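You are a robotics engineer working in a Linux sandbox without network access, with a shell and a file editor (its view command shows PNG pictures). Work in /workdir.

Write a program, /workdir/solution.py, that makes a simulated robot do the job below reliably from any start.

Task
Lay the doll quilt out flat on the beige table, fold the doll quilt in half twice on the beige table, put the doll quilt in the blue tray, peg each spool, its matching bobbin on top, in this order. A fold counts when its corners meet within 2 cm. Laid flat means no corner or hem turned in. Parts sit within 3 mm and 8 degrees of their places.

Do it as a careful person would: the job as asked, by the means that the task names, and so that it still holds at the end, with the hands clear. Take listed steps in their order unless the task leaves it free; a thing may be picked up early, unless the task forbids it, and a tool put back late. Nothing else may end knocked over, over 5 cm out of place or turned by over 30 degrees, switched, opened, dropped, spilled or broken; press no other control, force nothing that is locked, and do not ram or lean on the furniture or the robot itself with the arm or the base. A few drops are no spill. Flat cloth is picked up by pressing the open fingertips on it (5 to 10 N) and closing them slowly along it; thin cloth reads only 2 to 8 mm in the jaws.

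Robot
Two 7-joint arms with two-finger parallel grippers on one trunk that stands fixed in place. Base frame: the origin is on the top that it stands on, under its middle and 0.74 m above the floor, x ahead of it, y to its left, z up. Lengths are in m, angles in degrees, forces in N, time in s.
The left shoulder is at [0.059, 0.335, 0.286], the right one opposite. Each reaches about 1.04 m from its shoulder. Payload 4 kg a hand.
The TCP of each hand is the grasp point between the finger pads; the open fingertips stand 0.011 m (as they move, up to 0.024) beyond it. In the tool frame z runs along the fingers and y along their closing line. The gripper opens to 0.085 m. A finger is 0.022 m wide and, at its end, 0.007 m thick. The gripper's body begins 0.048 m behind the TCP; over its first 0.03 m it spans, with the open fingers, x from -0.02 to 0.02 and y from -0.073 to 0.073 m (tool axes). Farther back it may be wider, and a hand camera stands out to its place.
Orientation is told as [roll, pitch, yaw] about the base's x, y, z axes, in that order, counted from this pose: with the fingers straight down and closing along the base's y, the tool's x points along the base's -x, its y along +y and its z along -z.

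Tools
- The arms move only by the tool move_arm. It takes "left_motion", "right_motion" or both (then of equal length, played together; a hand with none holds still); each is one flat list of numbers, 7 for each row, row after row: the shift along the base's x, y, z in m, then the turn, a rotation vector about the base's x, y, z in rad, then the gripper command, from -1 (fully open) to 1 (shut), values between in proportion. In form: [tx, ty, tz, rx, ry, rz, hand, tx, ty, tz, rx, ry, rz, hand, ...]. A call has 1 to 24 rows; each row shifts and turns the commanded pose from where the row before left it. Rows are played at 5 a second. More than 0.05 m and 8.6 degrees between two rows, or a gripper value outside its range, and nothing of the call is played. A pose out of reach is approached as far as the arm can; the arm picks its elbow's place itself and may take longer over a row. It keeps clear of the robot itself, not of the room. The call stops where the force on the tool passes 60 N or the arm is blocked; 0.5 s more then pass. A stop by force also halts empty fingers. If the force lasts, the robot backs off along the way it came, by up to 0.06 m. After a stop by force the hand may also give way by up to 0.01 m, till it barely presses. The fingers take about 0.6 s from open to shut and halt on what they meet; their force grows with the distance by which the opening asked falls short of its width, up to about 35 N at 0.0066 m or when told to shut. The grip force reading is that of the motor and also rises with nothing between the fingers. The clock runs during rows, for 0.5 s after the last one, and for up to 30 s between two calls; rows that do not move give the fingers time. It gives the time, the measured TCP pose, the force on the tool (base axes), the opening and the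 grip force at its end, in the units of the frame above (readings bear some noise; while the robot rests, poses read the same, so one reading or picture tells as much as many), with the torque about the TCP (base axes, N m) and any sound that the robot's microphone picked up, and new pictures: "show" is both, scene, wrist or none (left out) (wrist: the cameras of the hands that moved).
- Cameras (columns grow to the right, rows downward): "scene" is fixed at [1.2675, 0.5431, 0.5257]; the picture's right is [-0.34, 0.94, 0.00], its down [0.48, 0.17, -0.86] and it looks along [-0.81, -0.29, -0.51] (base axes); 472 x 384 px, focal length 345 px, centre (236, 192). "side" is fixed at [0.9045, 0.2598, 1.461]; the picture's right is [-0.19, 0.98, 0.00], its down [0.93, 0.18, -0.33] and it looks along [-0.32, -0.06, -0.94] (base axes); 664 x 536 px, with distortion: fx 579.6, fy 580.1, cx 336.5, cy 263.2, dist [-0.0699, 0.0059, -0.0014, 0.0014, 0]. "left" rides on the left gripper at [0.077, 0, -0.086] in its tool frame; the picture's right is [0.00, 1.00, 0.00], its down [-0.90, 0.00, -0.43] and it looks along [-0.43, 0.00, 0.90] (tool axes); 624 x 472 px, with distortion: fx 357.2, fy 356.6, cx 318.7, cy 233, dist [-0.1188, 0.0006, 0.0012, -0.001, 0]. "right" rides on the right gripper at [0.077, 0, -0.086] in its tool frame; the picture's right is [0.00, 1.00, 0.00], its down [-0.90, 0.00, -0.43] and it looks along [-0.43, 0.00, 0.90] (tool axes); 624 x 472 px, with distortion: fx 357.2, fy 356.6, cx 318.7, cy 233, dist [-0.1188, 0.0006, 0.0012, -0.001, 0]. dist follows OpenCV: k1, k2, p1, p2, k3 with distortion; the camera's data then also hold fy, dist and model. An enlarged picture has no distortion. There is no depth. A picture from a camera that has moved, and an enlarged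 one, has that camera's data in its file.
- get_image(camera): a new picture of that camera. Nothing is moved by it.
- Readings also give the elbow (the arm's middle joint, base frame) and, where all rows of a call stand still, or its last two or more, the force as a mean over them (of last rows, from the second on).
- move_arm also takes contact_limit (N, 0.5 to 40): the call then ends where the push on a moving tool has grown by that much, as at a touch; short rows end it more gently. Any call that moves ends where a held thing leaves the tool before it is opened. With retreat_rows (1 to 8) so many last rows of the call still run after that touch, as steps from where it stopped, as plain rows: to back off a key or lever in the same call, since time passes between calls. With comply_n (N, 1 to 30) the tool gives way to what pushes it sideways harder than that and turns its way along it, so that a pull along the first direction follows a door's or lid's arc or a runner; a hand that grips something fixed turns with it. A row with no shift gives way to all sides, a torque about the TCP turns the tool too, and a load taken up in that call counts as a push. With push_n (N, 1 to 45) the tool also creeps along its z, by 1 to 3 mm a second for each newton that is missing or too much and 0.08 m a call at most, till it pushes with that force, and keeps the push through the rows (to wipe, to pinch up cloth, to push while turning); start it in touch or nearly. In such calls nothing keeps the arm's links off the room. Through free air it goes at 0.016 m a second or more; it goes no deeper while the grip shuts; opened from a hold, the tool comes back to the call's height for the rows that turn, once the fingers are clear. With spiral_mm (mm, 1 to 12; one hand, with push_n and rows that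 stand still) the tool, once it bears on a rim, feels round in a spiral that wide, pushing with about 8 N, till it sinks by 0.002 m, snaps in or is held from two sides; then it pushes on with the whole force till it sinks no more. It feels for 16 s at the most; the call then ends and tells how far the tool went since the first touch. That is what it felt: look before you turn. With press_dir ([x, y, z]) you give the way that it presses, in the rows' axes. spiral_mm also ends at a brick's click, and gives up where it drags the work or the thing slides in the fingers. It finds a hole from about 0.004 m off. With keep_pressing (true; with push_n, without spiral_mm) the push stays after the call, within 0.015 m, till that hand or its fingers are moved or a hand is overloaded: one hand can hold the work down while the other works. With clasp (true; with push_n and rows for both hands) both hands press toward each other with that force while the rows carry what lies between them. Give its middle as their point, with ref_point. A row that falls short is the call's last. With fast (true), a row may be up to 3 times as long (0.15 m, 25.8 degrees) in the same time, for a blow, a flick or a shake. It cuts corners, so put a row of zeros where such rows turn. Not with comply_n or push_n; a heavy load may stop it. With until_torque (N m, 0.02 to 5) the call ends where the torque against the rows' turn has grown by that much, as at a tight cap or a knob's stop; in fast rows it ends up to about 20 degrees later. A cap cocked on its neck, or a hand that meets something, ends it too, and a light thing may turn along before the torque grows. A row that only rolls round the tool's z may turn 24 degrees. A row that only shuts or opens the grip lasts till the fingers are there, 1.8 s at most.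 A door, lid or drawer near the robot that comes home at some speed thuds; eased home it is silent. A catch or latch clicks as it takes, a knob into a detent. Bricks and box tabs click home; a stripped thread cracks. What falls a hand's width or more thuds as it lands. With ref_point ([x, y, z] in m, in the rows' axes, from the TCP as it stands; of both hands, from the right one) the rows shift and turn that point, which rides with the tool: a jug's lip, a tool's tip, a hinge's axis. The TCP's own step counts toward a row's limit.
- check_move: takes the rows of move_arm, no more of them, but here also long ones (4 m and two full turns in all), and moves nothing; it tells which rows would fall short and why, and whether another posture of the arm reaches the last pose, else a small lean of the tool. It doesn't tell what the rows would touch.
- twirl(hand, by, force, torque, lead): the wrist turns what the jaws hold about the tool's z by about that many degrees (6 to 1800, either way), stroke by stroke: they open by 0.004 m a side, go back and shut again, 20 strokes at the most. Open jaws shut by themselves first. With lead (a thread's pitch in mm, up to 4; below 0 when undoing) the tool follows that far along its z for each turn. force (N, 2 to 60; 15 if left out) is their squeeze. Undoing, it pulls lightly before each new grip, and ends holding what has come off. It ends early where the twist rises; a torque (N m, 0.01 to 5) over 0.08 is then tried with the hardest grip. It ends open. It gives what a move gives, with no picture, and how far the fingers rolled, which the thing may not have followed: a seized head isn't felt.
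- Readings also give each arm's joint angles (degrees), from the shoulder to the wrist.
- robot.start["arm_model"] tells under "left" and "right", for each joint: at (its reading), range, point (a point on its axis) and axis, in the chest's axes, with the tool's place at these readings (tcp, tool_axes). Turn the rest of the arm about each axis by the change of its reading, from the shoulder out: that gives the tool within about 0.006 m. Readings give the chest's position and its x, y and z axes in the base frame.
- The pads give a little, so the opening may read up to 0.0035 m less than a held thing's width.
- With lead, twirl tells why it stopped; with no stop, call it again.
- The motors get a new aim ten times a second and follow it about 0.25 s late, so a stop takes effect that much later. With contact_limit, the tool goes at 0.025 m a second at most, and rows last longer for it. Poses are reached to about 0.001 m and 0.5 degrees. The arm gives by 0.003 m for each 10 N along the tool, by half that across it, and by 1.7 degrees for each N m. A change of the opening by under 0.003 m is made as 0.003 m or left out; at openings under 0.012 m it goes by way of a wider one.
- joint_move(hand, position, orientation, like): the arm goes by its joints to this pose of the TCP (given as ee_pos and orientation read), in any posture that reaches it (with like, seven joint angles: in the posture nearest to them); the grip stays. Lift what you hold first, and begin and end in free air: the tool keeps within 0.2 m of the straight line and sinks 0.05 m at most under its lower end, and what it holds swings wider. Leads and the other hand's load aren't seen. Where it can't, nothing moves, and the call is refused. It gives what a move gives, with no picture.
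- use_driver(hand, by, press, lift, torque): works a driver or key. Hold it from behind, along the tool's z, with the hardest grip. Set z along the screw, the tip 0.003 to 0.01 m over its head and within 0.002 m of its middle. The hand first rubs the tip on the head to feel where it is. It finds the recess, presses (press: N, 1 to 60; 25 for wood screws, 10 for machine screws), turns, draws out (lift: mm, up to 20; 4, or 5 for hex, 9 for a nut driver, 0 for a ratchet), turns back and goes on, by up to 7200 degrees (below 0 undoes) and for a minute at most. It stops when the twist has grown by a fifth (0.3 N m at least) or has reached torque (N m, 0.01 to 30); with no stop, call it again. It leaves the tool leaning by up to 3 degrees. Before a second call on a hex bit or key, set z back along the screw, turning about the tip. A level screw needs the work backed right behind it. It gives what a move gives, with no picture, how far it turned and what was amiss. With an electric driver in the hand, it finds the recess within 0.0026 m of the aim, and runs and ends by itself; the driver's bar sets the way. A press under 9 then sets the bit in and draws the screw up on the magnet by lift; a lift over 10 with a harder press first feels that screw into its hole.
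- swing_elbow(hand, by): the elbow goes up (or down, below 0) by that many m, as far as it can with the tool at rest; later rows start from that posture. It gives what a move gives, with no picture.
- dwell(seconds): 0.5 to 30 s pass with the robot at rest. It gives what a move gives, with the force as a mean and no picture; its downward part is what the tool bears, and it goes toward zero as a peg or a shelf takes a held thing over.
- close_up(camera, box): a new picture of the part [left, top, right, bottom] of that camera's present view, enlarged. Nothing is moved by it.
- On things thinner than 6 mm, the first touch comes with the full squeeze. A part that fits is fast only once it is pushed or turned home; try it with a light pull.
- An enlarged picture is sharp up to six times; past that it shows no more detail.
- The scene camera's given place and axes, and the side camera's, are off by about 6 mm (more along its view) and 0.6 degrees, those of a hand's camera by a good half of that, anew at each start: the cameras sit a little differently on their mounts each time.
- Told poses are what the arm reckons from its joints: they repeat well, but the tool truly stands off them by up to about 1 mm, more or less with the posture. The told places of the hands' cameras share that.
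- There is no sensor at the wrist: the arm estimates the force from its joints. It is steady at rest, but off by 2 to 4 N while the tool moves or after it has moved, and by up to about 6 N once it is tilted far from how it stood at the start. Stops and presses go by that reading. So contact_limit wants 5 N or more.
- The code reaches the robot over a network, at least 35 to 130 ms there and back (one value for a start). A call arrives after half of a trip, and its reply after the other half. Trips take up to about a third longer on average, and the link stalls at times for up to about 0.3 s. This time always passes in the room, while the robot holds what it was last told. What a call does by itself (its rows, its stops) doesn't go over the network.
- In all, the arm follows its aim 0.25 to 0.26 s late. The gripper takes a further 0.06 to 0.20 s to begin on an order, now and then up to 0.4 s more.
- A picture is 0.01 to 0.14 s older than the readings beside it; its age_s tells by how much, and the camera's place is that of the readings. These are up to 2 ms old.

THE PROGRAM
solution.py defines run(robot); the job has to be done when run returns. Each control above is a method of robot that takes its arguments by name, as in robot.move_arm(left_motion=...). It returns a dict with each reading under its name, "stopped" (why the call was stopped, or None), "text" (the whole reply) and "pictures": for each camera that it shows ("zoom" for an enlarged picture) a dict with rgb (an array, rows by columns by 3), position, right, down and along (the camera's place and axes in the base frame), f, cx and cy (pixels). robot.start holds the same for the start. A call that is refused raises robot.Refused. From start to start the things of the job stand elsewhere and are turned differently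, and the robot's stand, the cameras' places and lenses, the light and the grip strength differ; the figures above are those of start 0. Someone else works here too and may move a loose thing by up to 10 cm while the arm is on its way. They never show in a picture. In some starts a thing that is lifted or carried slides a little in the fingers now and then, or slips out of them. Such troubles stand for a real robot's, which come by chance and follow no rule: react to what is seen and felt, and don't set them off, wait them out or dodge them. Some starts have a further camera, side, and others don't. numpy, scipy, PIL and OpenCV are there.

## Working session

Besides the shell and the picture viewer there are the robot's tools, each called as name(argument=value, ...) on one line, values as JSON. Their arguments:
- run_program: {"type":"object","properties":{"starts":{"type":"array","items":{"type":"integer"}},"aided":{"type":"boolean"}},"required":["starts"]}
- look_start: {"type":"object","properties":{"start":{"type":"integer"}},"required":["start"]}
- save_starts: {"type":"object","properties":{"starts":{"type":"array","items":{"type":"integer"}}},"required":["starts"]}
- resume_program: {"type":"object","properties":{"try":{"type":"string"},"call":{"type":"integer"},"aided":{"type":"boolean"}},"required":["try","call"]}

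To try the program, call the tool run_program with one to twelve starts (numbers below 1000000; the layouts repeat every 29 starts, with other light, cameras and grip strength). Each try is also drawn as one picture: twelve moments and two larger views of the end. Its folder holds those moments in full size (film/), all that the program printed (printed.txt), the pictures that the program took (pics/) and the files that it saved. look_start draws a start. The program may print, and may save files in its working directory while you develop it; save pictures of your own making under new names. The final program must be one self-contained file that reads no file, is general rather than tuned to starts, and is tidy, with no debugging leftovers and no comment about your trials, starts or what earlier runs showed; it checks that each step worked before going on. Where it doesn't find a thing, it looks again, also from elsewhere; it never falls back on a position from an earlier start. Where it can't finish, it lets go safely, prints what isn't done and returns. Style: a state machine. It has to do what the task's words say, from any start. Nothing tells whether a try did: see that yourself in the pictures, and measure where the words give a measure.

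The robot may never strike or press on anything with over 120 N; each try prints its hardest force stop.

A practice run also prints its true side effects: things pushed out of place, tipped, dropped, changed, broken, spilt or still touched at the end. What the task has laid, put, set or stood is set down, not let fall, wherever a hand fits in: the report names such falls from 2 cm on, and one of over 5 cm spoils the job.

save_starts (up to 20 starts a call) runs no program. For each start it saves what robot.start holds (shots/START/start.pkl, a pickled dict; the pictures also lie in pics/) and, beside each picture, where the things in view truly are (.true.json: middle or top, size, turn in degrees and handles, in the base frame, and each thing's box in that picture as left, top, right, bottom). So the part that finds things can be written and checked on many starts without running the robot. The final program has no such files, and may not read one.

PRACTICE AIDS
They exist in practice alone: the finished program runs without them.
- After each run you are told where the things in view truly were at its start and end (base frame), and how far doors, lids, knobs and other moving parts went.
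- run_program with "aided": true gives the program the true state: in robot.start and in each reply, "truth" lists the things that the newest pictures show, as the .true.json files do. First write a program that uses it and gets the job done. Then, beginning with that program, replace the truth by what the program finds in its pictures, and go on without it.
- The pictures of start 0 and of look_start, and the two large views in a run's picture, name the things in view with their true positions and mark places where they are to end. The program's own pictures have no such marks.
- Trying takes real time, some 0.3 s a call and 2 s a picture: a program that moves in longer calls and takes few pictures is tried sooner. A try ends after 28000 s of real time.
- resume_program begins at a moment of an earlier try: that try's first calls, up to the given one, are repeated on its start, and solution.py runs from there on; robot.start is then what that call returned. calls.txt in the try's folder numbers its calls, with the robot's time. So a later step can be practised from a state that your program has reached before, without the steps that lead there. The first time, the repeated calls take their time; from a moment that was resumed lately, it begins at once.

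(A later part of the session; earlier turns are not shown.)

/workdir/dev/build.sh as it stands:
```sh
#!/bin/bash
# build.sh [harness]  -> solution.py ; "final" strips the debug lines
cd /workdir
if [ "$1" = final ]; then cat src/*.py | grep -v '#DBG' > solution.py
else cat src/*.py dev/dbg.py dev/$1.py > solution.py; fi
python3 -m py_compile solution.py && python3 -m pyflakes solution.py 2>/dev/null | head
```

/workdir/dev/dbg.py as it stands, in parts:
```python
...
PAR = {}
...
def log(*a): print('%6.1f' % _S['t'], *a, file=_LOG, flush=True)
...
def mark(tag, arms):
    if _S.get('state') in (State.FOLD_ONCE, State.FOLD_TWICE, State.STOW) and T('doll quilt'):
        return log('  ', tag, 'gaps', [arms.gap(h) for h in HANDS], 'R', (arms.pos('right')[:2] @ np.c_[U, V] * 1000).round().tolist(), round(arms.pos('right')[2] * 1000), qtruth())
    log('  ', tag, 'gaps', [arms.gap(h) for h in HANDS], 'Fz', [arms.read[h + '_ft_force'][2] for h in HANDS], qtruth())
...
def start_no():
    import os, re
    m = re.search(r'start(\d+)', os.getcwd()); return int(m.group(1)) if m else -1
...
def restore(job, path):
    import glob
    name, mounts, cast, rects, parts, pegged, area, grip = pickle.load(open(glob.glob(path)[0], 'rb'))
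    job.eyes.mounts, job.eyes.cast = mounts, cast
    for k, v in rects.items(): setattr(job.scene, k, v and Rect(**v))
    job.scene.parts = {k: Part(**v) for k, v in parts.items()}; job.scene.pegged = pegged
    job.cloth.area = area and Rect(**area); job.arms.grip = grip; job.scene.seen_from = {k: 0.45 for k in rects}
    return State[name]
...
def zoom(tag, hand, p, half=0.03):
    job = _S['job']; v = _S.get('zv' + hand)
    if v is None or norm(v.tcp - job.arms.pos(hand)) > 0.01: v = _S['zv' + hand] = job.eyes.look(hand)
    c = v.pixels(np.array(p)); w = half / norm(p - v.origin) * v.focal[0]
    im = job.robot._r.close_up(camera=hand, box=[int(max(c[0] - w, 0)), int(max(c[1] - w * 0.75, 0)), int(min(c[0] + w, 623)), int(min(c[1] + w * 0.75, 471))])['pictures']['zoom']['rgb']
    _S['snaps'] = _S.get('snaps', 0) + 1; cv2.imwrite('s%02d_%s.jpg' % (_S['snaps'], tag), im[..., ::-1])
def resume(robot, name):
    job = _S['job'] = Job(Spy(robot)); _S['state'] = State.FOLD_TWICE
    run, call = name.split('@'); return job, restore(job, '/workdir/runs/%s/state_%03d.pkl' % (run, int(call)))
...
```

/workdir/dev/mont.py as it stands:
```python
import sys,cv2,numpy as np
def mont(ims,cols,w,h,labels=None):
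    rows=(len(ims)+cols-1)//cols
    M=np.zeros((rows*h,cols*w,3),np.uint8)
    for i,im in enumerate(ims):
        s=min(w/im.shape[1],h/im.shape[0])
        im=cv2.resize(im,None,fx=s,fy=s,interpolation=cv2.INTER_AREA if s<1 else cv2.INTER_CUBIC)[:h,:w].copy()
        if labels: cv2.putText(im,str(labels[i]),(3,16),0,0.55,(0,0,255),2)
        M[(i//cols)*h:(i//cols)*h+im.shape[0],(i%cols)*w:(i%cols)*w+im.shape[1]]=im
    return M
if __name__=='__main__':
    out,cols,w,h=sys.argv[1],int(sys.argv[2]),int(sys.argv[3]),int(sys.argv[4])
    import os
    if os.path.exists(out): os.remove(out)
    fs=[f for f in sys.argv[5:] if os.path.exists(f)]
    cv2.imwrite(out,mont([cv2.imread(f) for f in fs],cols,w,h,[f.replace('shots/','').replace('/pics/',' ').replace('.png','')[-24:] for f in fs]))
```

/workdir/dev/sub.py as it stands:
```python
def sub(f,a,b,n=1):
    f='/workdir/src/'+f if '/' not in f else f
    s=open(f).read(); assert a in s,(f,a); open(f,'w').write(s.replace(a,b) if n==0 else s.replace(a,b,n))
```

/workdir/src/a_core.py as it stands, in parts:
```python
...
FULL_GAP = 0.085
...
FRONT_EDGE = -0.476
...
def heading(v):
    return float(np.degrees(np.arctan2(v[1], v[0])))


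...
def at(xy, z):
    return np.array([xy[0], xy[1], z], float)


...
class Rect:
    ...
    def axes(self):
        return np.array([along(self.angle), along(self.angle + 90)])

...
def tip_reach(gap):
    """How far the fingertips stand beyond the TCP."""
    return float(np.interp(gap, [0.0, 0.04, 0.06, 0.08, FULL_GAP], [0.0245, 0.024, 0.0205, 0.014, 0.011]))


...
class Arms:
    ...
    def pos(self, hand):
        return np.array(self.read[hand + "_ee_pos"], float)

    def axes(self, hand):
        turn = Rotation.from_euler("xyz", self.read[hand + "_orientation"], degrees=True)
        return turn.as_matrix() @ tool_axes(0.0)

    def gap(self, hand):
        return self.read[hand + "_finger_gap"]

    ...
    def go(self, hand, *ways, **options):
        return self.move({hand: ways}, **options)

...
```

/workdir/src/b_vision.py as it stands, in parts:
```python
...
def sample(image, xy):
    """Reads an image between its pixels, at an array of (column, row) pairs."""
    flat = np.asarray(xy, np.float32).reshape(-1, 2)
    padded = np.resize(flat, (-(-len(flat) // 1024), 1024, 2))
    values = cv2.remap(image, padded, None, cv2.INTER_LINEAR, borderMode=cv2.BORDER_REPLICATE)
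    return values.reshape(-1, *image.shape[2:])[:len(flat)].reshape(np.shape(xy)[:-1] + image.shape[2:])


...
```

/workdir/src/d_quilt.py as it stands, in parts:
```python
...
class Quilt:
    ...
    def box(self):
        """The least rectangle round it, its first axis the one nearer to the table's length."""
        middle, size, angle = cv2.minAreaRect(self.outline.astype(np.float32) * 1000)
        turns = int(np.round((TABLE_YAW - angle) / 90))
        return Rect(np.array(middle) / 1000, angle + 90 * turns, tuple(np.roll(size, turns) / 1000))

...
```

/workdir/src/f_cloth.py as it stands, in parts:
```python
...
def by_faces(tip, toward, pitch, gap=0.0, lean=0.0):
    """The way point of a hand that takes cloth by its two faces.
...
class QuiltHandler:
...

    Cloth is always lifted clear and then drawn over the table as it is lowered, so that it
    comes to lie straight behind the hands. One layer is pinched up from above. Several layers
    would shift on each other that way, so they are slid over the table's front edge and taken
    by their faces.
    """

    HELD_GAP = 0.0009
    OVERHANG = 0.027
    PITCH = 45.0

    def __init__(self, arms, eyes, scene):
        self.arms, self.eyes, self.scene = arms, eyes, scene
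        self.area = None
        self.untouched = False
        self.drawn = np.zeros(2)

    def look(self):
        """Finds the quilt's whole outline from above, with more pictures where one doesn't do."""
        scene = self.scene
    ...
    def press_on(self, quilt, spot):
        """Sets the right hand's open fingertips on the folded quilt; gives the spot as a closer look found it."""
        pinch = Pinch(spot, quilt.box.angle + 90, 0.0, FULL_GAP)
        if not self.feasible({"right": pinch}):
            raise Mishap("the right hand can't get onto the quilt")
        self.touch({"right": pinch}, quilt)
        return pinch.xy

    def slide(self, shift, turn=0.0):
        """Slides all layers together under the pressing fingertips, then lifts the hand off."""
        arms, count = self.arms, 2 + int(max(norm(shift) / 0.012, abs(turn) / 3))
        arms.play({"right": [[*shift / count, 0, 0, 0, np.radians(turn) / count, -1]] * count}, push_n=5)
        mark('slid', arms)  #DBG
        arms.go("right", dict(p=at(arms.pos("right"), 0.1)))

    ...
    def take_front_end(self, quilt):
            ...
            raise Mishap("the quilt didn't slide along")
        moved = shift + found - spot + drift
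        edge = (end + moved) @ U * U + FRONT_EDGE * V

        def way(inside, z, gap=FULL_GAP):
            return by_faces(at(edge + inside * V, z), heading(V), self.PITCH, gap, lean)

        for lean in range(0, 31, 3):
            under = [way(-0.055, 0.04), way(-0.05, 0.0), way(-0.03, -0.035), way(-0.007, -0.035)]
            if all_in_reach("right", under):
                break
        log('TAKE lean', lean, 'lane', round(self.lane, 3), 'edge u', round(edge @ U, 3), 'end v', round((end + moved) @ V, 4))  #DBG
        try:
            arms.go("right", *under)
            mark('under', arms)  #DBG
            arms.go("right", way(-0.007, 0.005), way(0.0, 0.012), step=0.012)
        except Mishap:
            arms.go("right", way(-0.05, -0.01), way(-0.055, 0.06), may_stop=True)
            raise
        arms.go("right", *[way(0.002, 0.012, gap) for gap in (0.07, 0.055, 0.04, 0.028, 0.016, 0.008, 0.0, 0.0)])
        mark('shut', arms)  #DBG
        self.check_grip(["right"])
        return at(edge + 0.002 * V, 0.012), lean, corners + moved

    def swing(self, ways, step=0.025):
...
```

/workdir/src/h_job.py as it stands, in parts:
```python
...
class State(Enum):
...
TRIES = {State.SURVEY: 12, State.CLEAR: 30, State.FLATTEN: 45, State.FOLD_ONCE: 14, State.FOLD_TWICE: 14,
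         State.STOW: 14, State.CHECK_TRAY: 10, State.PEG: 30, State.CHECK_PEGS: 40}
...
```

```bash
cd /workdir; cut -c1-230 runs/064_start23/log.txt | grep -v "pic v"; python3 dev/mont.py /tmp/m.png 3 500 500 runs/064_start23/q*.jpg
```

```text
 152.6 == FOLD_ONCE  real 1 calls 0 j3 [30.2, 1.3] elbow v 0.090
 154.2 mount right [0.0031 0.0006 0.0023]
 154.2 quilt area 0.966 flat True box [0.3315 0.337 ] 45.3 hem 0.99 Q [(274, -304, 2), (604, -313, 1), (603, 22, 6), (272, 22, 1)] open 0.97 top 0.013 pair 331 all 471
 159.7 drift [ 0.0024 -0.0002] 0.02
 159.7 drift [ 0.0022 -0.0014] 0.04
 162.4    touch gaps [0.0503, 0.05] R [441.0, -292.0] 22 Q [(274, -304, 2), (604, -313, 1), (603, 22, 6), (272, 22, 1)] open 0.97 top 0.013 pair 331 all 471
 165.9    closed gaps [0.002, 0.002] R [442.0, -292.0] 25 Q [(296, -308, 2), (588, -313, 1), (586, 23, 5), (292, 21, 1)] open 0.87 top 0.027 pair 294 all 446
 170.9    carried gaps [0.002, 0.002] R [281.0, -418.0] 31 Q [(430, -431, 1), (431, -437, 1), (433, -104, 6), (418, -103, 1)] open 0.48 top 0.027 pair 16 all 335
 174.8    released gaps [0.0496, 0.05] R [281.0, -428.0] 201 Q [(430, -431, 1), (431, -437, 1), (435, -104, 6), (421, -103, 1)] open 0.49 top 0.017 pair 15 all 335
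 174.8 == FOLD_TWICE  real 82 calls 11 j3 [-5.2, 20.9] elbow v 0.139
 181.3 quilt area 0.488 flat False box [0.1676 0.3361] 45.0 hem 0.67 Q [(430, -431, 1), (431, -437, 1), (435, -104, 6), (421, -103, 1)] open 0.49 top 0.017 pair 15 all 335
 186.0 drift [ 0.0006 -0.0016] 0.03
 189.0    touch gaps [0.0853, 0.0853] R [350.0, -359.0] 12 Q [(430, -431, 1), (431, -437, 1), (435, -104, 6), (421, -103, 1)] open 0.49 top 0.017 pair 15 all 335
 191.0    slid gaps [0.0853, 0.0853] R [350.0, -428.0] 12 Q [(431, -486, -18), (431, -492, -21), (436, -171, 6), (421, -167, 1)] open 0.49 top 0.017 pair 16 all 326
 192.1 drift [0.0002 0.0006] 0.05
 192.1 TAKE lean 0 lane 0.353 edge u 0.351 end v -0.5027
 196.1    under gaps [0.0853, 0.0853] R [351.0, -462.0] 2 Q [(430, -485, -19), (431, -491, -21), (436, -171, 6), (421, -167, 1)] open 0.49 top 0.017 pair 16 all 325
 199.8    shut gaps [0.0853, 0.0027] R [352.0, -491.0] 29 Q [(416, -488, -16), (416, -506, 11), (435, -172, 6), (422, -168, 1)] open 0.48 top 0.027 pair 33 all 339
 199.8 TURN far [ 0.4322 -0.1719] near [ 0.4331 -0.5028] goal [ 0.3505 -0.2006]
 204.8    swung gaps [0.0853, 0.0024] R [351.0, -187.0] 36 Q [(424, -191, 12), (418, -173, 35), (435, -173, 6), (421, -168, 1)] open 0.26 top 0.059 pair 30 all 35
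 206.3    open gaps [0.0853, 0.0384] R [351.0, -187.0] 36 Q [(426, -189, 9), (418, -158, 14), (436, -173, 5), (422, -168, 1)] open 0.26 top 0.049 pair 26 all 33
 208.5    out gaps [0.0853, 0.0384] R [351.0, -142.0] 107 Q [(426, -189, 8), (419, -156, 5), (436, -173, 5), (422, -168, 1)] open 0.26 top 0.049 pair 25 all 34
 208.5 == STOW  real 181 calls 27 j3 [31.2, 7.2] elbow v 0.089
 210.8 tray [ 0.2543 -0.1425] 118.0 ([0.254, -0.142], 28.0)
 213.0 quilt area 0.251 flat False box [0.1691 0.1804] 44.7 hem 0.52 Q [(426, -189, 8), (419, -156, 5), (436, -173, 5), (422, -168, 1)] open 0.26 top 0.049 pair 25 all 34
 217.6 drift [-0.0024 -0.0004] 0.18
 220.6    touch gaps [0.0853, 0.0853] R [348.0, -257.0] 14 Q [(430, -187, 10), (419, -155, 5), (436, -173, 4), (422, -168, 1)] open 0.26 top 0.041 pair 25 all 34
 224.3    slid gaps [0.0853, 0.0853] R [346.0, -428.0] 13 Q [(429, -359, 10), (419, -327, 5), (436, -345, 3), (422, -339, 1)] open 0.26 top 0.040 pair 25 all 34
 225.3 drift [0.0012 0.0044] 0.14
 225.3 TAKE lean 0 lane 0.351 edge u 0.35 end v -0.5007
 229.5    under gaps [0.0853, 0.0853] R [349.0, -459.0] 3 Q [(431, -359, 9), (419, -327, 5), (436, -345, 4), (422, -339, 1)] open 0.26 top 0.034 pair 24 all 33
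 233.7    shut gaps [0.0853, 0.0071] R [350.0, -491.0] 29 Q [(431, -358, 9), (420, -327, 5), (436, -345, 3), (422, -339, 1)] open 0.25 top 0.033 pair 24 all 33
 236.6    swung gaps [0.0853, 0.0075] R [350.0, -353.0] 246 Q [(393, -356, 83), (401, -359, 45), (407, -368, 46), (412, -378, 74)] open 0.10 top 0.247 pair 29 all 41
 239.3    swung gaps [0.0853, 0.002] R [26.0, -264.0] 235 Q [(25, -223, 81), (47, -345, 5), (135, -282, 13), (36, -196, 72)] open 0.18 top 0.237 pair 109 all 164
 242.3    swung gaps [0.0853, 0.002] R [147.0, -301.0] 51 Q [(54, -207, 8), (50, -347, 5), (130, -283, 15), (37, -210, 5)] open 0.23 top 0.059 pair 103 all 140
 243.9    open gaps [0.0853, 0.0381] R [147.0, -301.0] 51 Q [(54, -206, 8), (50, -347, 5), (132, -286, 8), (37, -209, 5)] open 0.24 top 0.058 pair 102 all 141
 246.1    out gaps [0.0853, 0.0381] R [190.0, -314.0] 137 Q [(54, -206, 8), (50, -347, 5), (132, -286, 5), (37, -209, 5)] open 0.25 top 0.057 pair 102 all 141
 246.1 == CHECK_TRAY  real 345 calls 46 j3 [31.1, -22.7] elbow v 0.089
 254.1 tray [ 0.2552 -0.1399] 118.0 ([0.254, -0.142], 28.0)
 254.1 quilt area 0.261 flat False box [0.1745 0.2275] 5.7 hem 0.51 Q [(54, -206, 8), (50, -347, 5), (132, -286, 5), (37, -209, 5)] open 0.25 top 0.057 pair 102 all 141
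 259.8 END real 366 calls 50 Q [(54, -206, 8), (50, -347, 5), (132, -286, 5), (37, -209, 5)] open 0.25 top 0.057 pair 102 all 141
```

View /tmp/m.png

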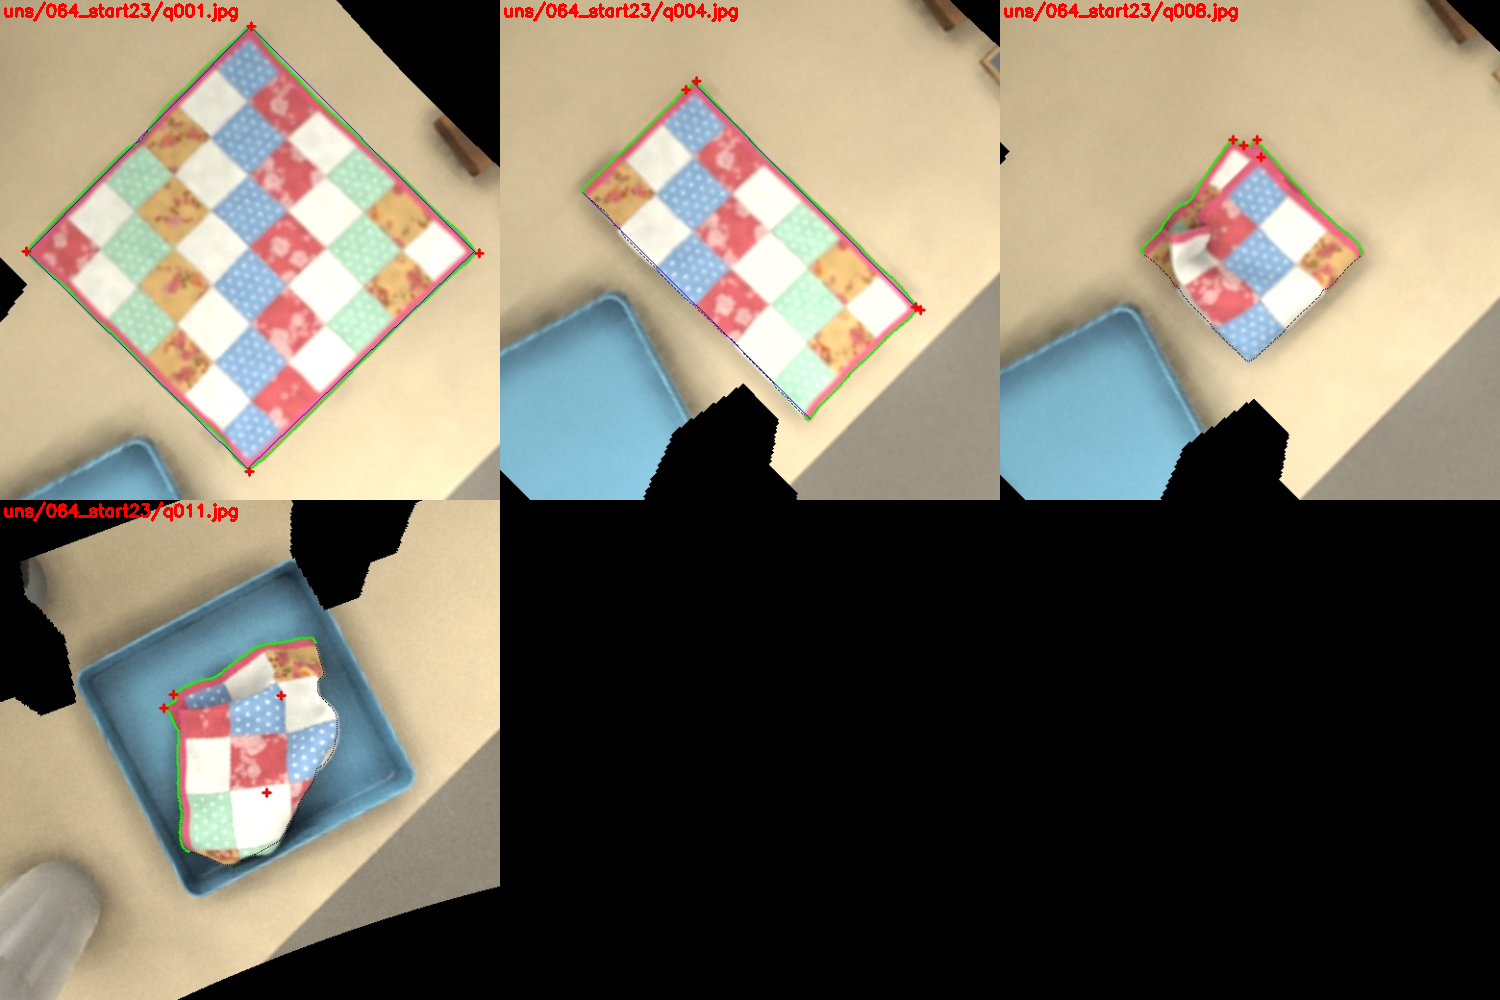

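```bash
cd /workdir && python3 dev/mont.py /tmp/m.png 3 560 420 runs/062_start23/s0[123]*.jpg runs/063_start23/s0[123]*.jpg; grep -n "" runs/062_start23/calls.txt | sed -n '91,112p' | cut -c1-200; tail -12 runs/061_start23/calls.txt | cut -c1-250
```

```text
91:91 178.6 s move_arm
92:92 181.7 s move_arm
93:93 181.8 s get_image
94:94 186.3 s move_arm
95:95 187.1 s move_arm
96:96 189.2 s move_arm
97:97 190.8 s move_arm
98:98 193.4 s move_arm
99:99 194.5 s move_arm
100:100 196.3 s move_arm
101:101 197.4 s move_arm
102:102 200.8 s move_arm
103:103 200.9 s get_image
104:104 201.8 s move_arm
105:105 203.8 s move_arm
106:106 205.6 s move_arm
107:107 206.6 s move_arm
108:108 210.7 s move_arm
109:109 210.7 s get_image
110:110 210.8 s close_up
111:111 212.3 s move_arm
112:112 212.4 s get_image
92 181.6 s move_arm
93 181.6 s get_image
94 186.3 s move_arm
95 186.3 s get_image
96 187.3 s move_arm
97 189.4 s move_arm
98 191.0 s move_arm
99 192.1 s move_arm
100 196.2 s move_arm
101 196.2 s get_image
102 196.3 s close_up
103 198.5 s move_arm
```

View /tmp/m.png

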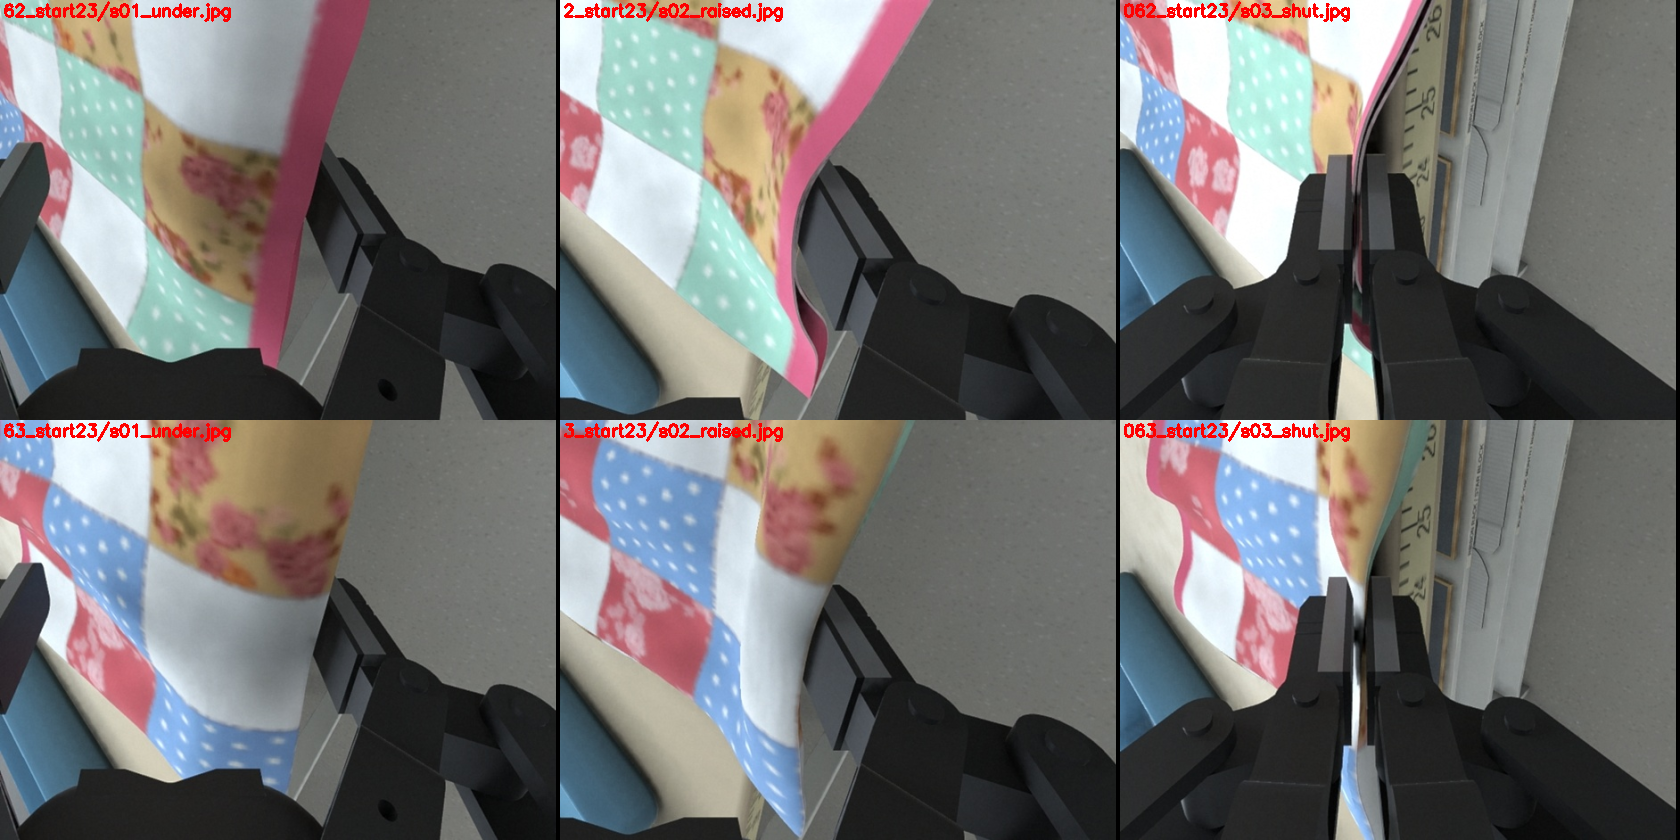

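```bash
cd /workdir && cat > dev/y2.py <<'E'

def side(tag, p, half=0.035):
    job = _S['job']; r = job.robot._r; P = _S.get('scenecam') or _S.setdefault('scenecam', r.get_image(camera='scene')['pictures']['scene'])
    d = np.array(p) - np.array(P['position']); z = d @ P['along']; x, y = P['cx'] + P['f'] * (d @ P['right']) / z, P['cy'] + P['f'] * (d @ P['down']) / z; w = P['f'] * half / z
    im = r.close_up(camera='scene', box=[int(x - w), int(y - w * 0.8), int(x + w), int(y + w * 0.8)])['pictures']['zoom']['rgb']
    _S['snaps'] = _S.get('snaps', 0) + 1; cv2.imwrite('s%02d_%s.jpg' % (_S['snaps'], tag), im[..., ::-1])
def run(robot):
    job, st = resume(robot, '064_start23@11'); self, arms = job.cloth, job.arms
    try:
        quilt = self.look()
        corners, inward = quilt.corners, quilt.box.axes[1]
        end = corners[2:].mean(0); spot = end + 0.075 * inward
        found = self.press_on(quilt, spot)
        shift = inward * (FRONT_EDGE - 0.021 - (end + found - spot) @ V) / (inward @ V)
        self.slide(shift)
        edge = (end + shift + found - spot) @ U * U + FRONT_EDGE * V
        for pitch in (45, 60):
            lean = 0 if pitch == 45 else 15
            def way(inside, z, gap=FULL_GAP): return by_faces(at(edge + inside * V, z), heading(V), pitch, gap, lean)
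            def tip():
                t = arms.pos('right') + arms.axes('right') @ [0, arms.gap('right') / 2, tip_reach(arms.gap('right'))]; return round(t[:2] @ V, 4), round(t[2], 4)
            arms.go('right', way(-0.055, 0.04), way(-0.05, 0.0), way(-0.03, -0.026), way(-0.012, -0.026))
            log(arms.go('right', way(0.004, -0.026), step=0.002, contact_limit=5), 'face', tip(), arms.read['right_ft_force'])
            for i, z in ((-0.002, -0.026), (-0.002, -0.016), (-0.007, -0.008), (-0.008, 0.0), (-0.004, 0.008), (0.002, 0.012)):
                arms.go('right', way(i, z), step=0.005); mark('%s' % (tip(),), arms); zoom('z', 'right', at(edge - 0.008 * V, z + 0.008), 0.035); _S['zvright'] = None
            arms.go("right", *[way(0.002, 0.012, gap) for gap in (0.07, 0.055, 0.04, 0.028, 0.016, 0.008, 0.0, 0.0)]); mark('shut', arms)
            zoom('z', 'right', at(edge - 0.008 * V, 0.02), 0.035); side('side', at(edge, 0.015))
            arms.go("right", *[way(0.002, 0.012, gap) for gap in (0.016, 0.04, 0.07, FULL_GAP)], way(-0.01, 0.0), way(-0.03, -0.01), way(-0.05, 0.0)); mark('off', arms)
    except Exception: log(traceback.format_exc())
E
dev/build.sh y2; ls runs/064_start23/state*
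```

```text
runs/064_start23/state_000.pkl
runs/064_start23/state_011.pkl
runs/064_start23/state_027.pkl
runs/064_start23/state_046.pkl
```

resume_program(try="064_start23", call=90, aided=true)

```text
start 23: the program ran to its end; ended at 223 s after 57 calls; force stops 0; side effects: dq top is still touched; picture: runs/065_start23/film.png
truly, at the start (base frame, m): doll quilt middle [0.528, 0.452, 0.019], its own corners [[0.562, 0.46, 0.001], [0.578, 0.383, 0.001], [0.394, 0.448, 0.001], [0.484, 0.609, 0.001]], 31% lying open; beige table top [0.172, 0.082, 0.0], turned 45.0 degrees; basket top [0.254, -0.142, 0.004], turned 28.0 degrees; peg stand middle [0.678, 0.351, 0.042], turned 36.0 degrees; teal quilting spool middle [0.473, 0.231, 0.022], turned -85.0 degrees; teal bobbin middle [0.759, 0.156, 0.01], turned 28.0 degrees; orange quilting spool middle [0.789, 0.306, 0.03], turned 41.0 degrees; orange bobbin middle [0.793, 0.238, 0.014], turned 41.0 degrees; blue tray middle [0.254, -0.142, 0.02], turned 28.0 degrees
truly, at the end (base frame, m): doll quilt middle [0.482, 0.017, 0.003], its own corners [[0.651, -0.046, -0.002], [0.655, -0.049, -0.002], [0.426, 0.192, 0.006], [0.414, 0.185, 0.001]], 50% lying open; beige table top [0.172, 0.082, 0.0], turned 45.0 degrees; basket top [0.254, -0.142, 0.004], turned 28.0 degrees; peg stand middle [0.678, 0.351, 0.042], turned 36.0 degrees; teal quilting spool middle [0.72, 0.249, 0.03], turned -79.0 degrees; teal bobbin middle [0.759, 0.156, 0.01], turned 28.0 degrees; orange quilting spool middle [0.789, 0.306, 0.03], turned 41.0 degrees; orange bobbin middle [0.793, 0.238, 0.014], turned 41.0 degrees; blue tray middle [0.254, -0.142, 0.02], turned 28.0 degrees; peg stand parts board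 middle [0.792, 0.273, 0.004], turned 41.0 degrees
```

```bash
cd /workdir && cut -c1-230 runs/065_start23/log.txt | grep -v "pic v"; python3 dev/mont.py /tmp/m.png 4 440 330 runs/065_start23/s*.jpg
```

```text
 181.3 quilt area 0.488 flat False box [0.1676 0.3357] 45.0 hem 0.67 Q [(430, -431, 1), (431, -437, 1), (435, -104, 6), (421, -103, 1)] open 0.49 top 0.017 pair 15 all 335
 185.9 drift [ 0.0006 -0.0022] 0.02
 188.9    touch gaps [0.0853, 0.0853] R [351.0, -358.0] 13 Q [(430, -431, 1), (431, -437, 1), (435, -104, 6), (421, -103, 1)] open 0.49 top 0.017 pair 15 all 335
 190.9    slid gaps [0.0853, 0.0853] R [351.0, -421.0] 12 Q [(431, -486, -12), (431, -492, -14), (437, -165, 6), (424, -162, 1)] open 0.50 top 0.017 pair 15 all 331
 198.1 False face (np.float64(-0.4729), np.float64(-0.0252)) [1.6, -2.6, 1.7]
 199.0    (np.float64(-0.4785), np.float64(-0.0272)) gaps [0.0853, 0.0853] R [351.0, -456.0] 11 Q [(430, -484, -13), (431, -490, -15), (437, -165, 6), (424, -162, 1)] open 0.49 top 0.017 pair 15 all 329
 200.3    (np.float64(-0.478), np.float64(-0.015)) gaps [0.0853, 0.0853] R [351.0, -456.0] 23 Q [(429, -489, -9), (429, -494, -11), (437, -165, 6), (424, -162, 1)] open 0.50 top 0.017 pair 15 all 332
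 201.4    (np.float64(-0.4831), np.float64(-0.0075)) gaps [0.0853, 0.0853] R [350.0, -461.0] 30 Q [(429, -489, -10), (429, -494, -11), (437, -165, 6), (424, -162, 1)] open 0.51 top 0.017 pair 15 all 332
 202.6    (np.float64(-0.4845), np.float64(-0.0005)) gaps [0.0853, 0.0853] R [351.0, -462.0] 37 Q [(429, -491, -6), (430, -496, -6), (437, -165, 6), (424, -162, 1)] open 0.51 top 0.017 pair 15 all 335
 203.6    (np.float64(-0.4799), np.float64(0.0077)) gaps [0.0853, 0.0853] R [350.0, -457.0] 46 Q [(429, -493, 0), (429, -499, 1), (437, -165, 6), (424, -162, 1)] open 0.50 top 0.020 pair 15 all 337
 204.7    (np.float64(-0.4737), np.float64(0.0121)) gaps [0.0853, 0.0853] R [351.0, -451.0] 50 Q [(428, -493, 3), (428, -499, 3), (437, -165, 6), (424, -162, 1)] open 0.50 top 0.026 pair 15 all 337
 207.0    shut gaps [0.0853, 0.002] R [350.0, -492.0] 29 Q [(428, -493, 2), (429, -498, 3), (437, -165, 6), (424, -162, 1)] open 0.50 top 0.027 pair 15 all 336
 209.4    off gaps [0.0853, 0.0853] R [350.0, -503.0] 38 Q [(429, -486, -12), (431, -491, -13), (437, -165, 6), (424, -162, 1)] open 0.50 top 0.017 pair 15 all 330
 213.7 False face (np.float64(-0.4748), np.float64(-0.0251)) [3.6, -4.2, -0.3]
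 214.4    (np.float64(-0.475), np.float64(-0.0264)) gaps [0.0853, 0.0853] R [348.0, -463.0] 16 Q [(429, -486, -12), (431, -491, -13), (437, -165, 6), (424, -162, 1)] open 0.50 top 0.017 pair 15 all 329
 215.7    (np.float64(-0.4788), np.float64(-0.0159)) gaps [0.0853, 0.0853] R [348.0, -466.0] 26 Q [(429, -486, -12), (431, -491, -13), (437, -165, 6), (424, -162, 1)] open 0.50 top 0.017 pair 15 all 330
 216.8    (np.float64(-0.4833), np.float64(-0.0082)) gaps [0.0853, 0.0853] R [348.0, -471.0] 34 Q [(429, -486, -12), (431, -493, -11), (437, -165, 6), (424, -162, 1)] open 0.51 top 0.017 pair 15 all 331
 217.9    (np.float64(-0.484), np.float64(-0.0001)) gaps [0.0853, 0.0853] R [348.0, -472.0] 42 Q [(429, -490, -7), (431, -496, -7), (437, -165, 6), (424, -162, 1)] open 0.51 top 0.017 pair 15 all 334
 219.1    (np.float64(-0.48), np.float64(0.0086)) gaps [0.0853, 0.0853] R [348.0, -468.0] 51 Q [(429, -492, -4), (430, -498, -3), (437, -165, 6), (424, -162, 1)] open 0.50 top 0.018 pair 15 all 336
 220.2    (np.float64(-0.4741), np.float64(0.0121)) gaps [0.0853, 0.0853] R [348.0, -462.0] 54 Q [(428, -493, 0), (429, -498, 1), (437, -165, 6), (424, -162, 1)] open 0.50 top 0.024 pair 15 all 336
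 222.5    shut gaps [0.0853, 0.002] R [344.0, -494.0] 23 Q [(428, -493, -2), (429, -498, -3), (437, -165, 6), (424, -162, 1)] open 0.50 top 0.023 pair 15 all 336
 222.5 Traceback (most recent call last):
  File "solution.py", line 2011, in run
    zoom('z', 'right', at(edge - 0.008 * V, 0.02), 0.035); side('side', at(edge, 0.015))
    ~~~~^^^^^^^^^^^^^^^^^^^^^^^^^^^^^^^^^^^^^^^^^^^^^^^^^
  File "solution.py", line 1977, in zoom
    if v is None or norm(v.tcp - job.arms.pos(hand)) > 0.01: v = _S['zv' + hand] = job.eyes.look(hand)
                                                                                   ~~~~~~~~~~~~~^^^^^^
  File "solution.py", line 485, in look
    view = View(picture, self.arms.pos(hand), self.arms.axes(hand), self.arms.gap(hand),
                np.zeros(3), self.cast.get(hand))
  File "solution.py", line 350, in __init__
    self.cast = self.table_colour(cast)
                ~~~~~~~~~~~~~~~~~^^^^^^
  File "solution.py", line 387, in table_colour
    colours = self.colours(ground[self.sees(ground) & on_table(ground, 0.01)])
  File "solution.py", line 371, in colours
    return sample(self.rgb, self.pixels(points))
  File "solution.py", line 304, in sample
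    values = cv2.remap(image, padded, None, cv2.INTER_LINEAR, borderMode=cv2.BORDER_REPLICATE)
cv2.error: OpenCV(4.12.0) /io/opencv/modules/imgproc/src/imgwarp.cpp:1703: error: (-215:Assertion failed) !_map1.empty() in function 'remap'
```

View /tmp/m.png

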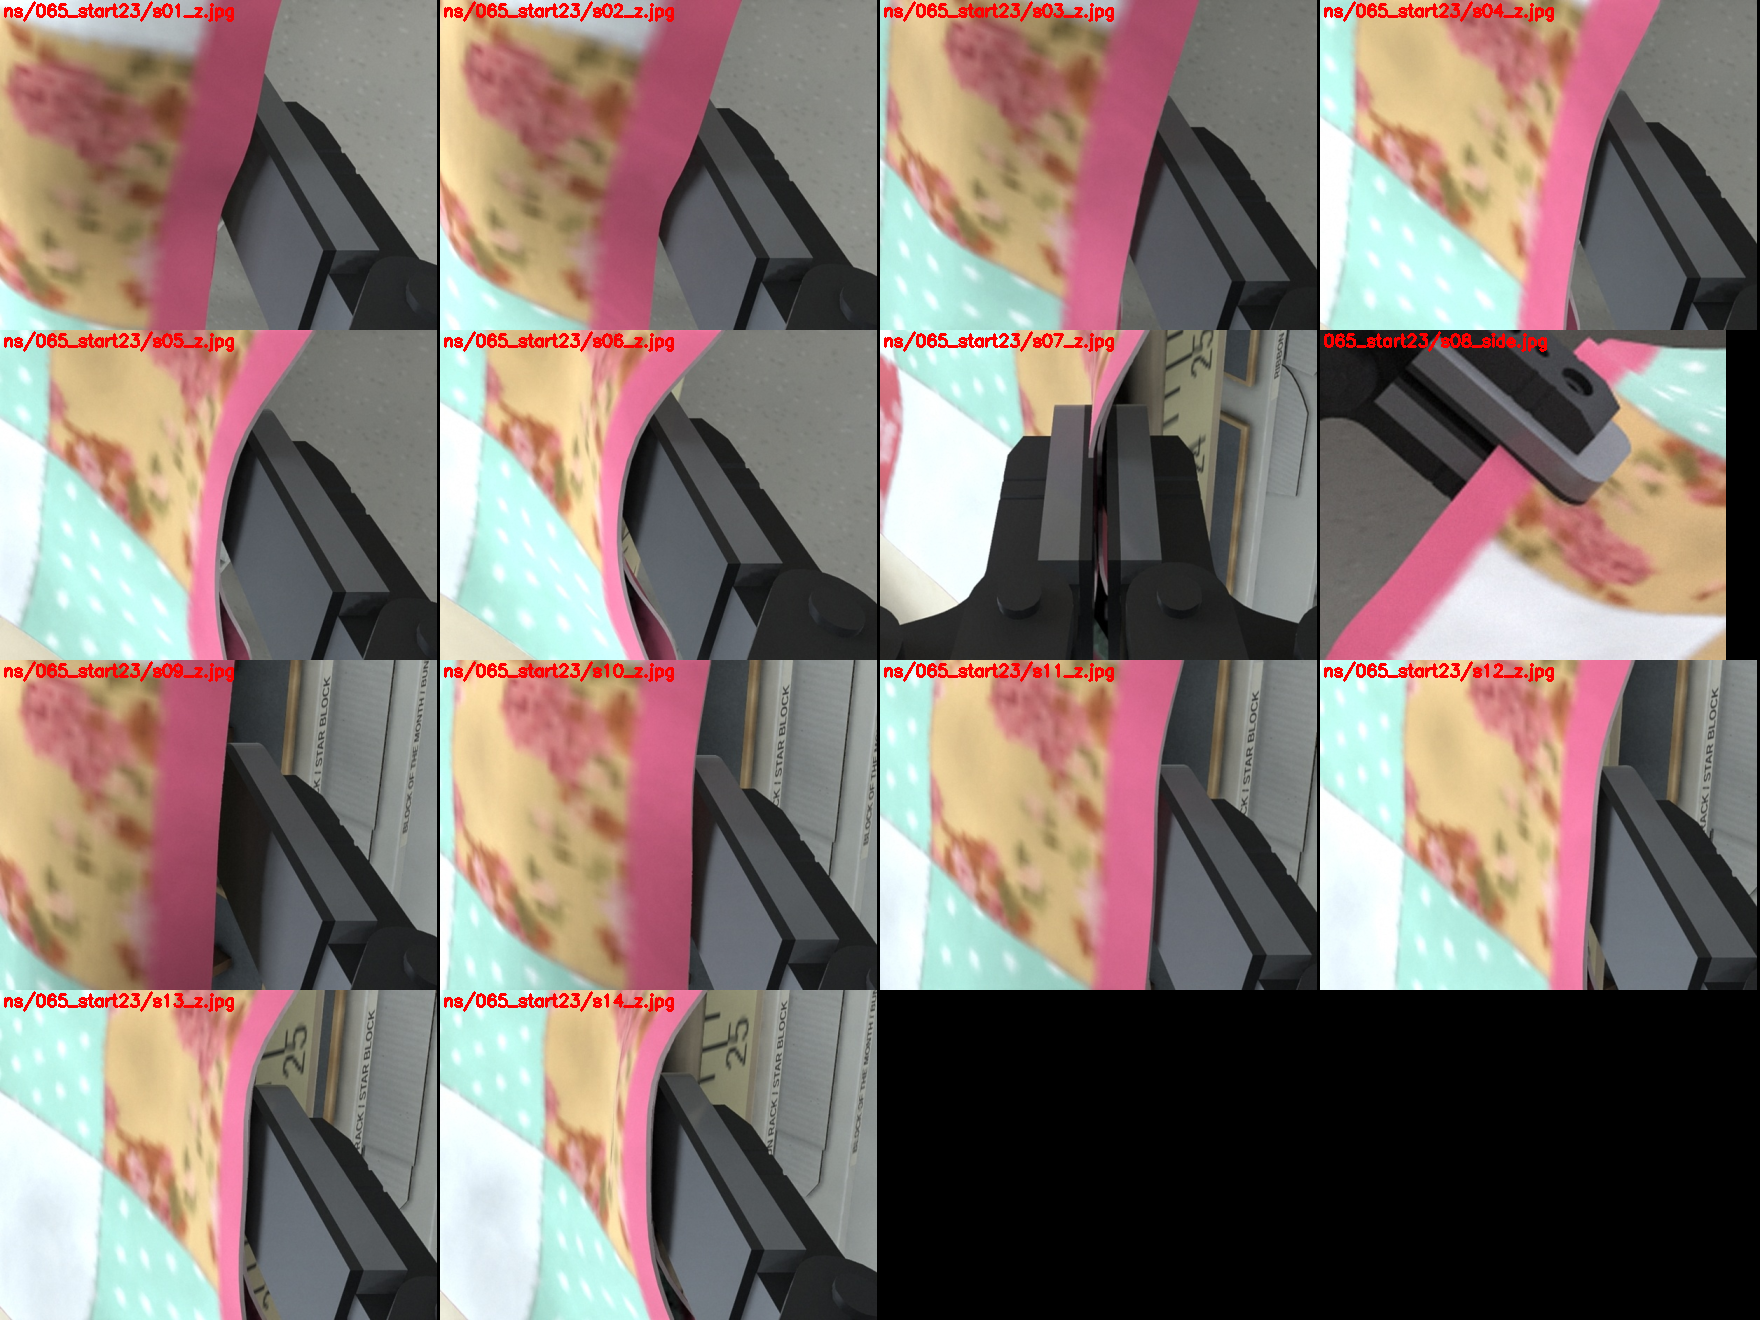

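```bash
cd /workdir && cat > /tmp/ed.py <<'E'
exec(open('dev/sub.py').read())
sub('b_vision.py','(-(-len(flat) // 1024), 1024, 2))','(1 + len(flat) // 1024, 1024, 2))')
sub('f_cloth.py','OVERHANG = 0.027','OVERHANG = 0.021')
sub('f_cloth.py','''            return by_faces(at(edge + inside * V, z), heading(V), self.PITCH, gap, lean)
''','''            return by_faces(at(edge + (inside - 0.008 * np.sin(np.radians(lean))) * V, z), heading(V), self.PITCH, gap, lean)
''')
sub('f_cloth.py','way(-0.05, 0.0), way(-0.03, -0.035), way(-0.007, -0.035)]','way(-0.05, 0.0), way(-0.03, -0.028), way(-0.012, -0.028)]')
sub('f_cloth.py','''            arms.go("right", way(-0.007, 0.005), way(0.0, 0.012), step=0.012)
''','''            arms.go("right", *[way(*place) for place in self.SCOOP], step=0.005)
''')
sub('f_cloth.py','''    PITCH = 45.0
''','''    PITCH = 45.0
    SCOOP = ((0.0, -0.027), (0.0, -0.016), (-0.005, -0.008), (-0.007, 0.0), (-0.003, 0.008), (0.002, 0.012))
''')
sub('f_cloth.py','''        arms.go("right", *[way(0.002, 0.012, gap) for gap in (0.07, 0.055, 0.04, 0.028, 0.016, 0.008, 0.0, 0.0)])
''','''        arms.go("right", *[way(*self.SCOOP[-1], gap) for gap in (0.07, 0.055, 0.04, 0.028, 0.016, 0.008, 0.0, 0.0)])
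''')
sub('f_cloth.py','''        return at(edge + 0.002 * V, 0.012), lean, corners + moved
''','''        return arms.pos("right") + tip_reach(0.0) * arms.axes("right")[:, 2], lean, corners + moved
''')
E
python3 /tmp/ed.py && cat > dev/r_f2.py <<'E'

def run(robot):
    TRIES.update({State.FLATTEN: 0, State.FOLD_ONCE: 2, State.FOLD_TWICE: 3, State.STOW: 3, State.PEG: 0})
    PAR.update(tol=0.03)
    name = {23: '064_start23/state_011'}[start_no()]
    go(robot, State.FOLD_TWICE, lambda job: restore(job, '/workdir/runs/%s.pkl' % name))
E
dev/build.sh r_f2; python3 -c "
import numpy as np,cv2
print(np.resize(np.zeros((0,2),np.float32),(1,1024,2)).dtype)"
```

```text
float32
```

resume_program(try="064_start23", call=90, aided=true)

```text
start 23: the program ran to its end; ended at 263 s after 39 calls; force stops 0; side effects: none; picture: runs/066_start23/film.png
truly, at the start (base frame, m): doll quilt middle [0.528, 0.452, 0.019], its own corners [[0.562, 0.46, 0.001], [0.578, 0.383, 0.001], [0.394, 0.448, 0.001], [0.484, 0.609, 0.001]], 31% lying open; beige table top [0.172, 0.082, 0.0], turned 45.0 degrees; basket top [0.254, -0.142, 0.004], turned 28.0 degrees; peg stand middle [0.678, 0.351, 0.042], turned 36.0 degrees; teal quilting spool middle [0.473, 0.231, 0.022], turned -85.0 degrees; teal bobbin middle [0.759, 0.156, 0.01], turned 28.0 degrees; orange quilting spool middle [0.789, 0.306, 0.03], turned 41.0 degrees; orange bobbin middle [0.793, 0.238, 0.014], turned 41.0 degrees; blue tray middle [0.254, -0.142, 0.02], turned 28.0 degrees
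truly, at the end (base frame, m): doll quilt middle [0.259, -0.146, 0.018], its own corners [[0.153, -0.107, 0.008], [0.157, -0.138, 0.005], [0.192, -0.103, 0.005], [0.202, -0.106, 0.005]], 25% lying open; beige table top [0.172, 0.082, 0.0], turned 45.0 degrees; basket top [0.254, -0.142, 0.004], turned 28.0 degrees; peg stand middle [0.678, 0.351, 0.042], turned 36.0 degrees; teal quilting spool middle [0.72, 0.249, 0.03], turned -79.0 degrees; teal bobbin middle [0.759, 0.156, 0.01], turned 28.0 degrees; orange quilting spool middle [0.789, 0.306, 0.03], turned 41.0 degrees; orange bobbin middle [0.793, 0.238, 0.014], turned 41.0 degrees; blue tray middle [0.254, -0.142, 0.02], turned 28.0 degrees
Not done: peg the spools and bobbins; see that the spools and bobbins sit on their pegs
```

```bash
cd /workdir && cut -c1-200 runs/066_start23/log.txt | grep -v "pic v"; python3 dev/mont.py /tmp/m.png 3 500 500 runs/066_start23/q*.jpg
```

```text
 174.8 == FOLD_TWICE  real 5 calls 0 j3 [-5.2, 20.9] elbow v 0.139
 181.4 quilt area 0.488 flat False box [0.1682 0.3362] 45.0 hem 0.67 Q [(430, -431, 1), (431, -437, 1), (435, -104, 6), (421, -103, 1)] open 0.49 top 0.017 pair 15 all 335
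 186.2 drift [ 0.0008 -0.0014] 0.03
 189.2    touch gaps [0.0853, 0.0853] R [350.0, -359.0] 12 Q [(430, -431, 1), (431, -438, 1), (435, -104, 6), (421, -103, 1)] open 0.49 top 0.017 pair 15 all 335
 191.2    slid gaps [0.0853, 0.0853] R [350.0, -422.0] 12 Q [(430, -485, -15), (430, -492, -16), (436, -166, 6), (423, -163, 1)] open 0.49 top 0.017 pair 15 all 330
 192.3 drift [0.0004 0.    ] 0.03
 192.3 TAKE lean 0 lane 0.353 edge u 0.351 end v -0.4973
 196.3    under gaps [0.0853, 0.0853] R [351.0, -465.0] 9 Q [(429, -484, -15), (430, -491, -17), (436, -166, 6), (423, -163, 1)] open 0.49 top 0.017 pair 15 all 329
 202.0    shut gaps [0.0853, 0.002] R [350.0, -492.0] 29 Q [(426, -496, 2), (426, -502, 3), (436, -166, 6), (423, -163, 1)] open 0.49 top 0.028 pair 15 all 339
 202.0 TURN far [ 0.4316 -0.1662] near [ 0.4325 -0.4973] goal [ 0.3494 -0.1891]
 206.9    swung gaps [0.0853, 0.002] R [350.0, -175.0] 36 Q [(402, -165, 4), (375, -150, 17), (436, -168, 5), (423, -164, 1)] open 0.25 top 0.034 pair 34 all 65
 208.5    open gaps [0.0853, 0.0381] R [350.0, -176.0] 37 Q [(412, -158, 2), (374, -144, 8), (436, -167, 6), (423, -164, 1)] open 0.25 top 0.034 pair 41 all 66
 210.6    out gaps [0.0853, 0.0381] R [349.0, -131.0] 106 Q [(417, -143, 3), (386, -126, 5), (437, -163, 5), (424, -159, 1)] open 0.26 top 0.023 pair 35 all 63
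 210.6 == STOW  real 88 calls 16 j3 [30.4, 6.4] elbow v 0.089
 213.0 tray [ 0.2547 -0.141 ] 118.0 ([0.254, -0.142], 28.0)
 215.1 quilt area 0.253 flat False box [0.1697 0.1865] 44.4 hem 0.52 Q [(417, -143, 3), (386, -126, 5), (437, -163, 5), (424, -159, 1)] open 0.26 top 0.023 pair 35 all 63
 219.8 drift [-0.0026  0.0014] 0.19
 222.8    touch gaps [0.0853, 0.0853] R [349.0, -230.0] 14 Q [(417, -143, 4), (386, -126, 5), (436, -162, 6), (424, -159, 1)] open 0.26 top 0.023 pair 35 all 62
 226.7    slid gaps [0.0853, 0.0853] R [347.0, -421.0] 13 Q [(416, -334, 3), (385, -317, 5), (434, -354, 6), (421, -349, 1)] open 0.26 top 0.023 pair 36 all 62
 227.6 drift [-0.0004  0.0006] 0.2
 227.6 TAKE lean 0 lane 0.352 edge u 0.346 end v -0.4963
 231.7    under gaps [0.0853, 0.0853] R [347.0, -465.0] 10 Q [(416, -334, 3), (385, -317, 5), (434, -354, 6), (421, -349, 1)] open 0.26 top 0.023 pair 36 all 62
 237.2    shut gaps [0.0853, 0.0027] R [346.0, -492.0] 30 Q [(418, -330, 3), (384, -310, 5), (435, -347, 5), (421, -344, 1)] open 0.25 top 0.031 pair 39 all 63
 240.3    swung gaps [0.0853, 0.0024] R [346.0, -349.0] 247 Q [(414, -358, 72), (398, -350, 45), (420, -376, 79), (409, -380, 78)] open 0.09 top 0.242 pair 32 all 48
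 243.0    swung gaps [0.0853, 0.0024] R [26.0, -263.0] 234 Q [(20, -198, 64), (-6, -204, 36), (33, -209, 60), (32, -217, 60)] open 0.12 top 0.231 pair 38 all 46
 245.8    swung gaps [0.0853, 0.0024] R [149.0, -301.0] 52 Q [(28, -185, 9), (10, -209, 5), (60, -209, 5), (64, -218, 5)] open 0.23 top 0.048 pair 31 all 55
 247.2    open gaps [0.0853, 0.0384] R [149.0, -301.0] 52 Q [(33, -184, 8), (13, -209, 5), (63, -209, 5), (68, -218, 5)] open 0.25 top 0.040 pair 31 all 55
 249.3    out gaps [0.0853, 0.0384] R [193.0, -314.0] 137 Q [(33, -184, 8), (13, -209, 5), (63, -209, 5), (68, -218, 5)] open 0.25 top 0.044 pair 31 all 55
 249.3 == CHECK_TRAY  real 255 calls 35 j3 [30.3, -20.4] elbow v 0.089
 257.2 tray [ 0.2571 -0.1406] 118.0 ([0.254, -0.142], 28.0)
 257.2 quilt area 0.253 flat False box [0.1919 0.1674] 25.6 hem 0.45 Q [(33, -184, 8), (13, -209, 5), (63, -209, 5), (68, -218, 5)] open 0.25 top 0.044 pair 31 all 55
 263.0 END real 277 calls 39 Q [(33, -184, 8), (13, -209, 5), (63, -209, 5), (68, -218, 5)] open 0.25 top 0.044 pair 31 all 55
```

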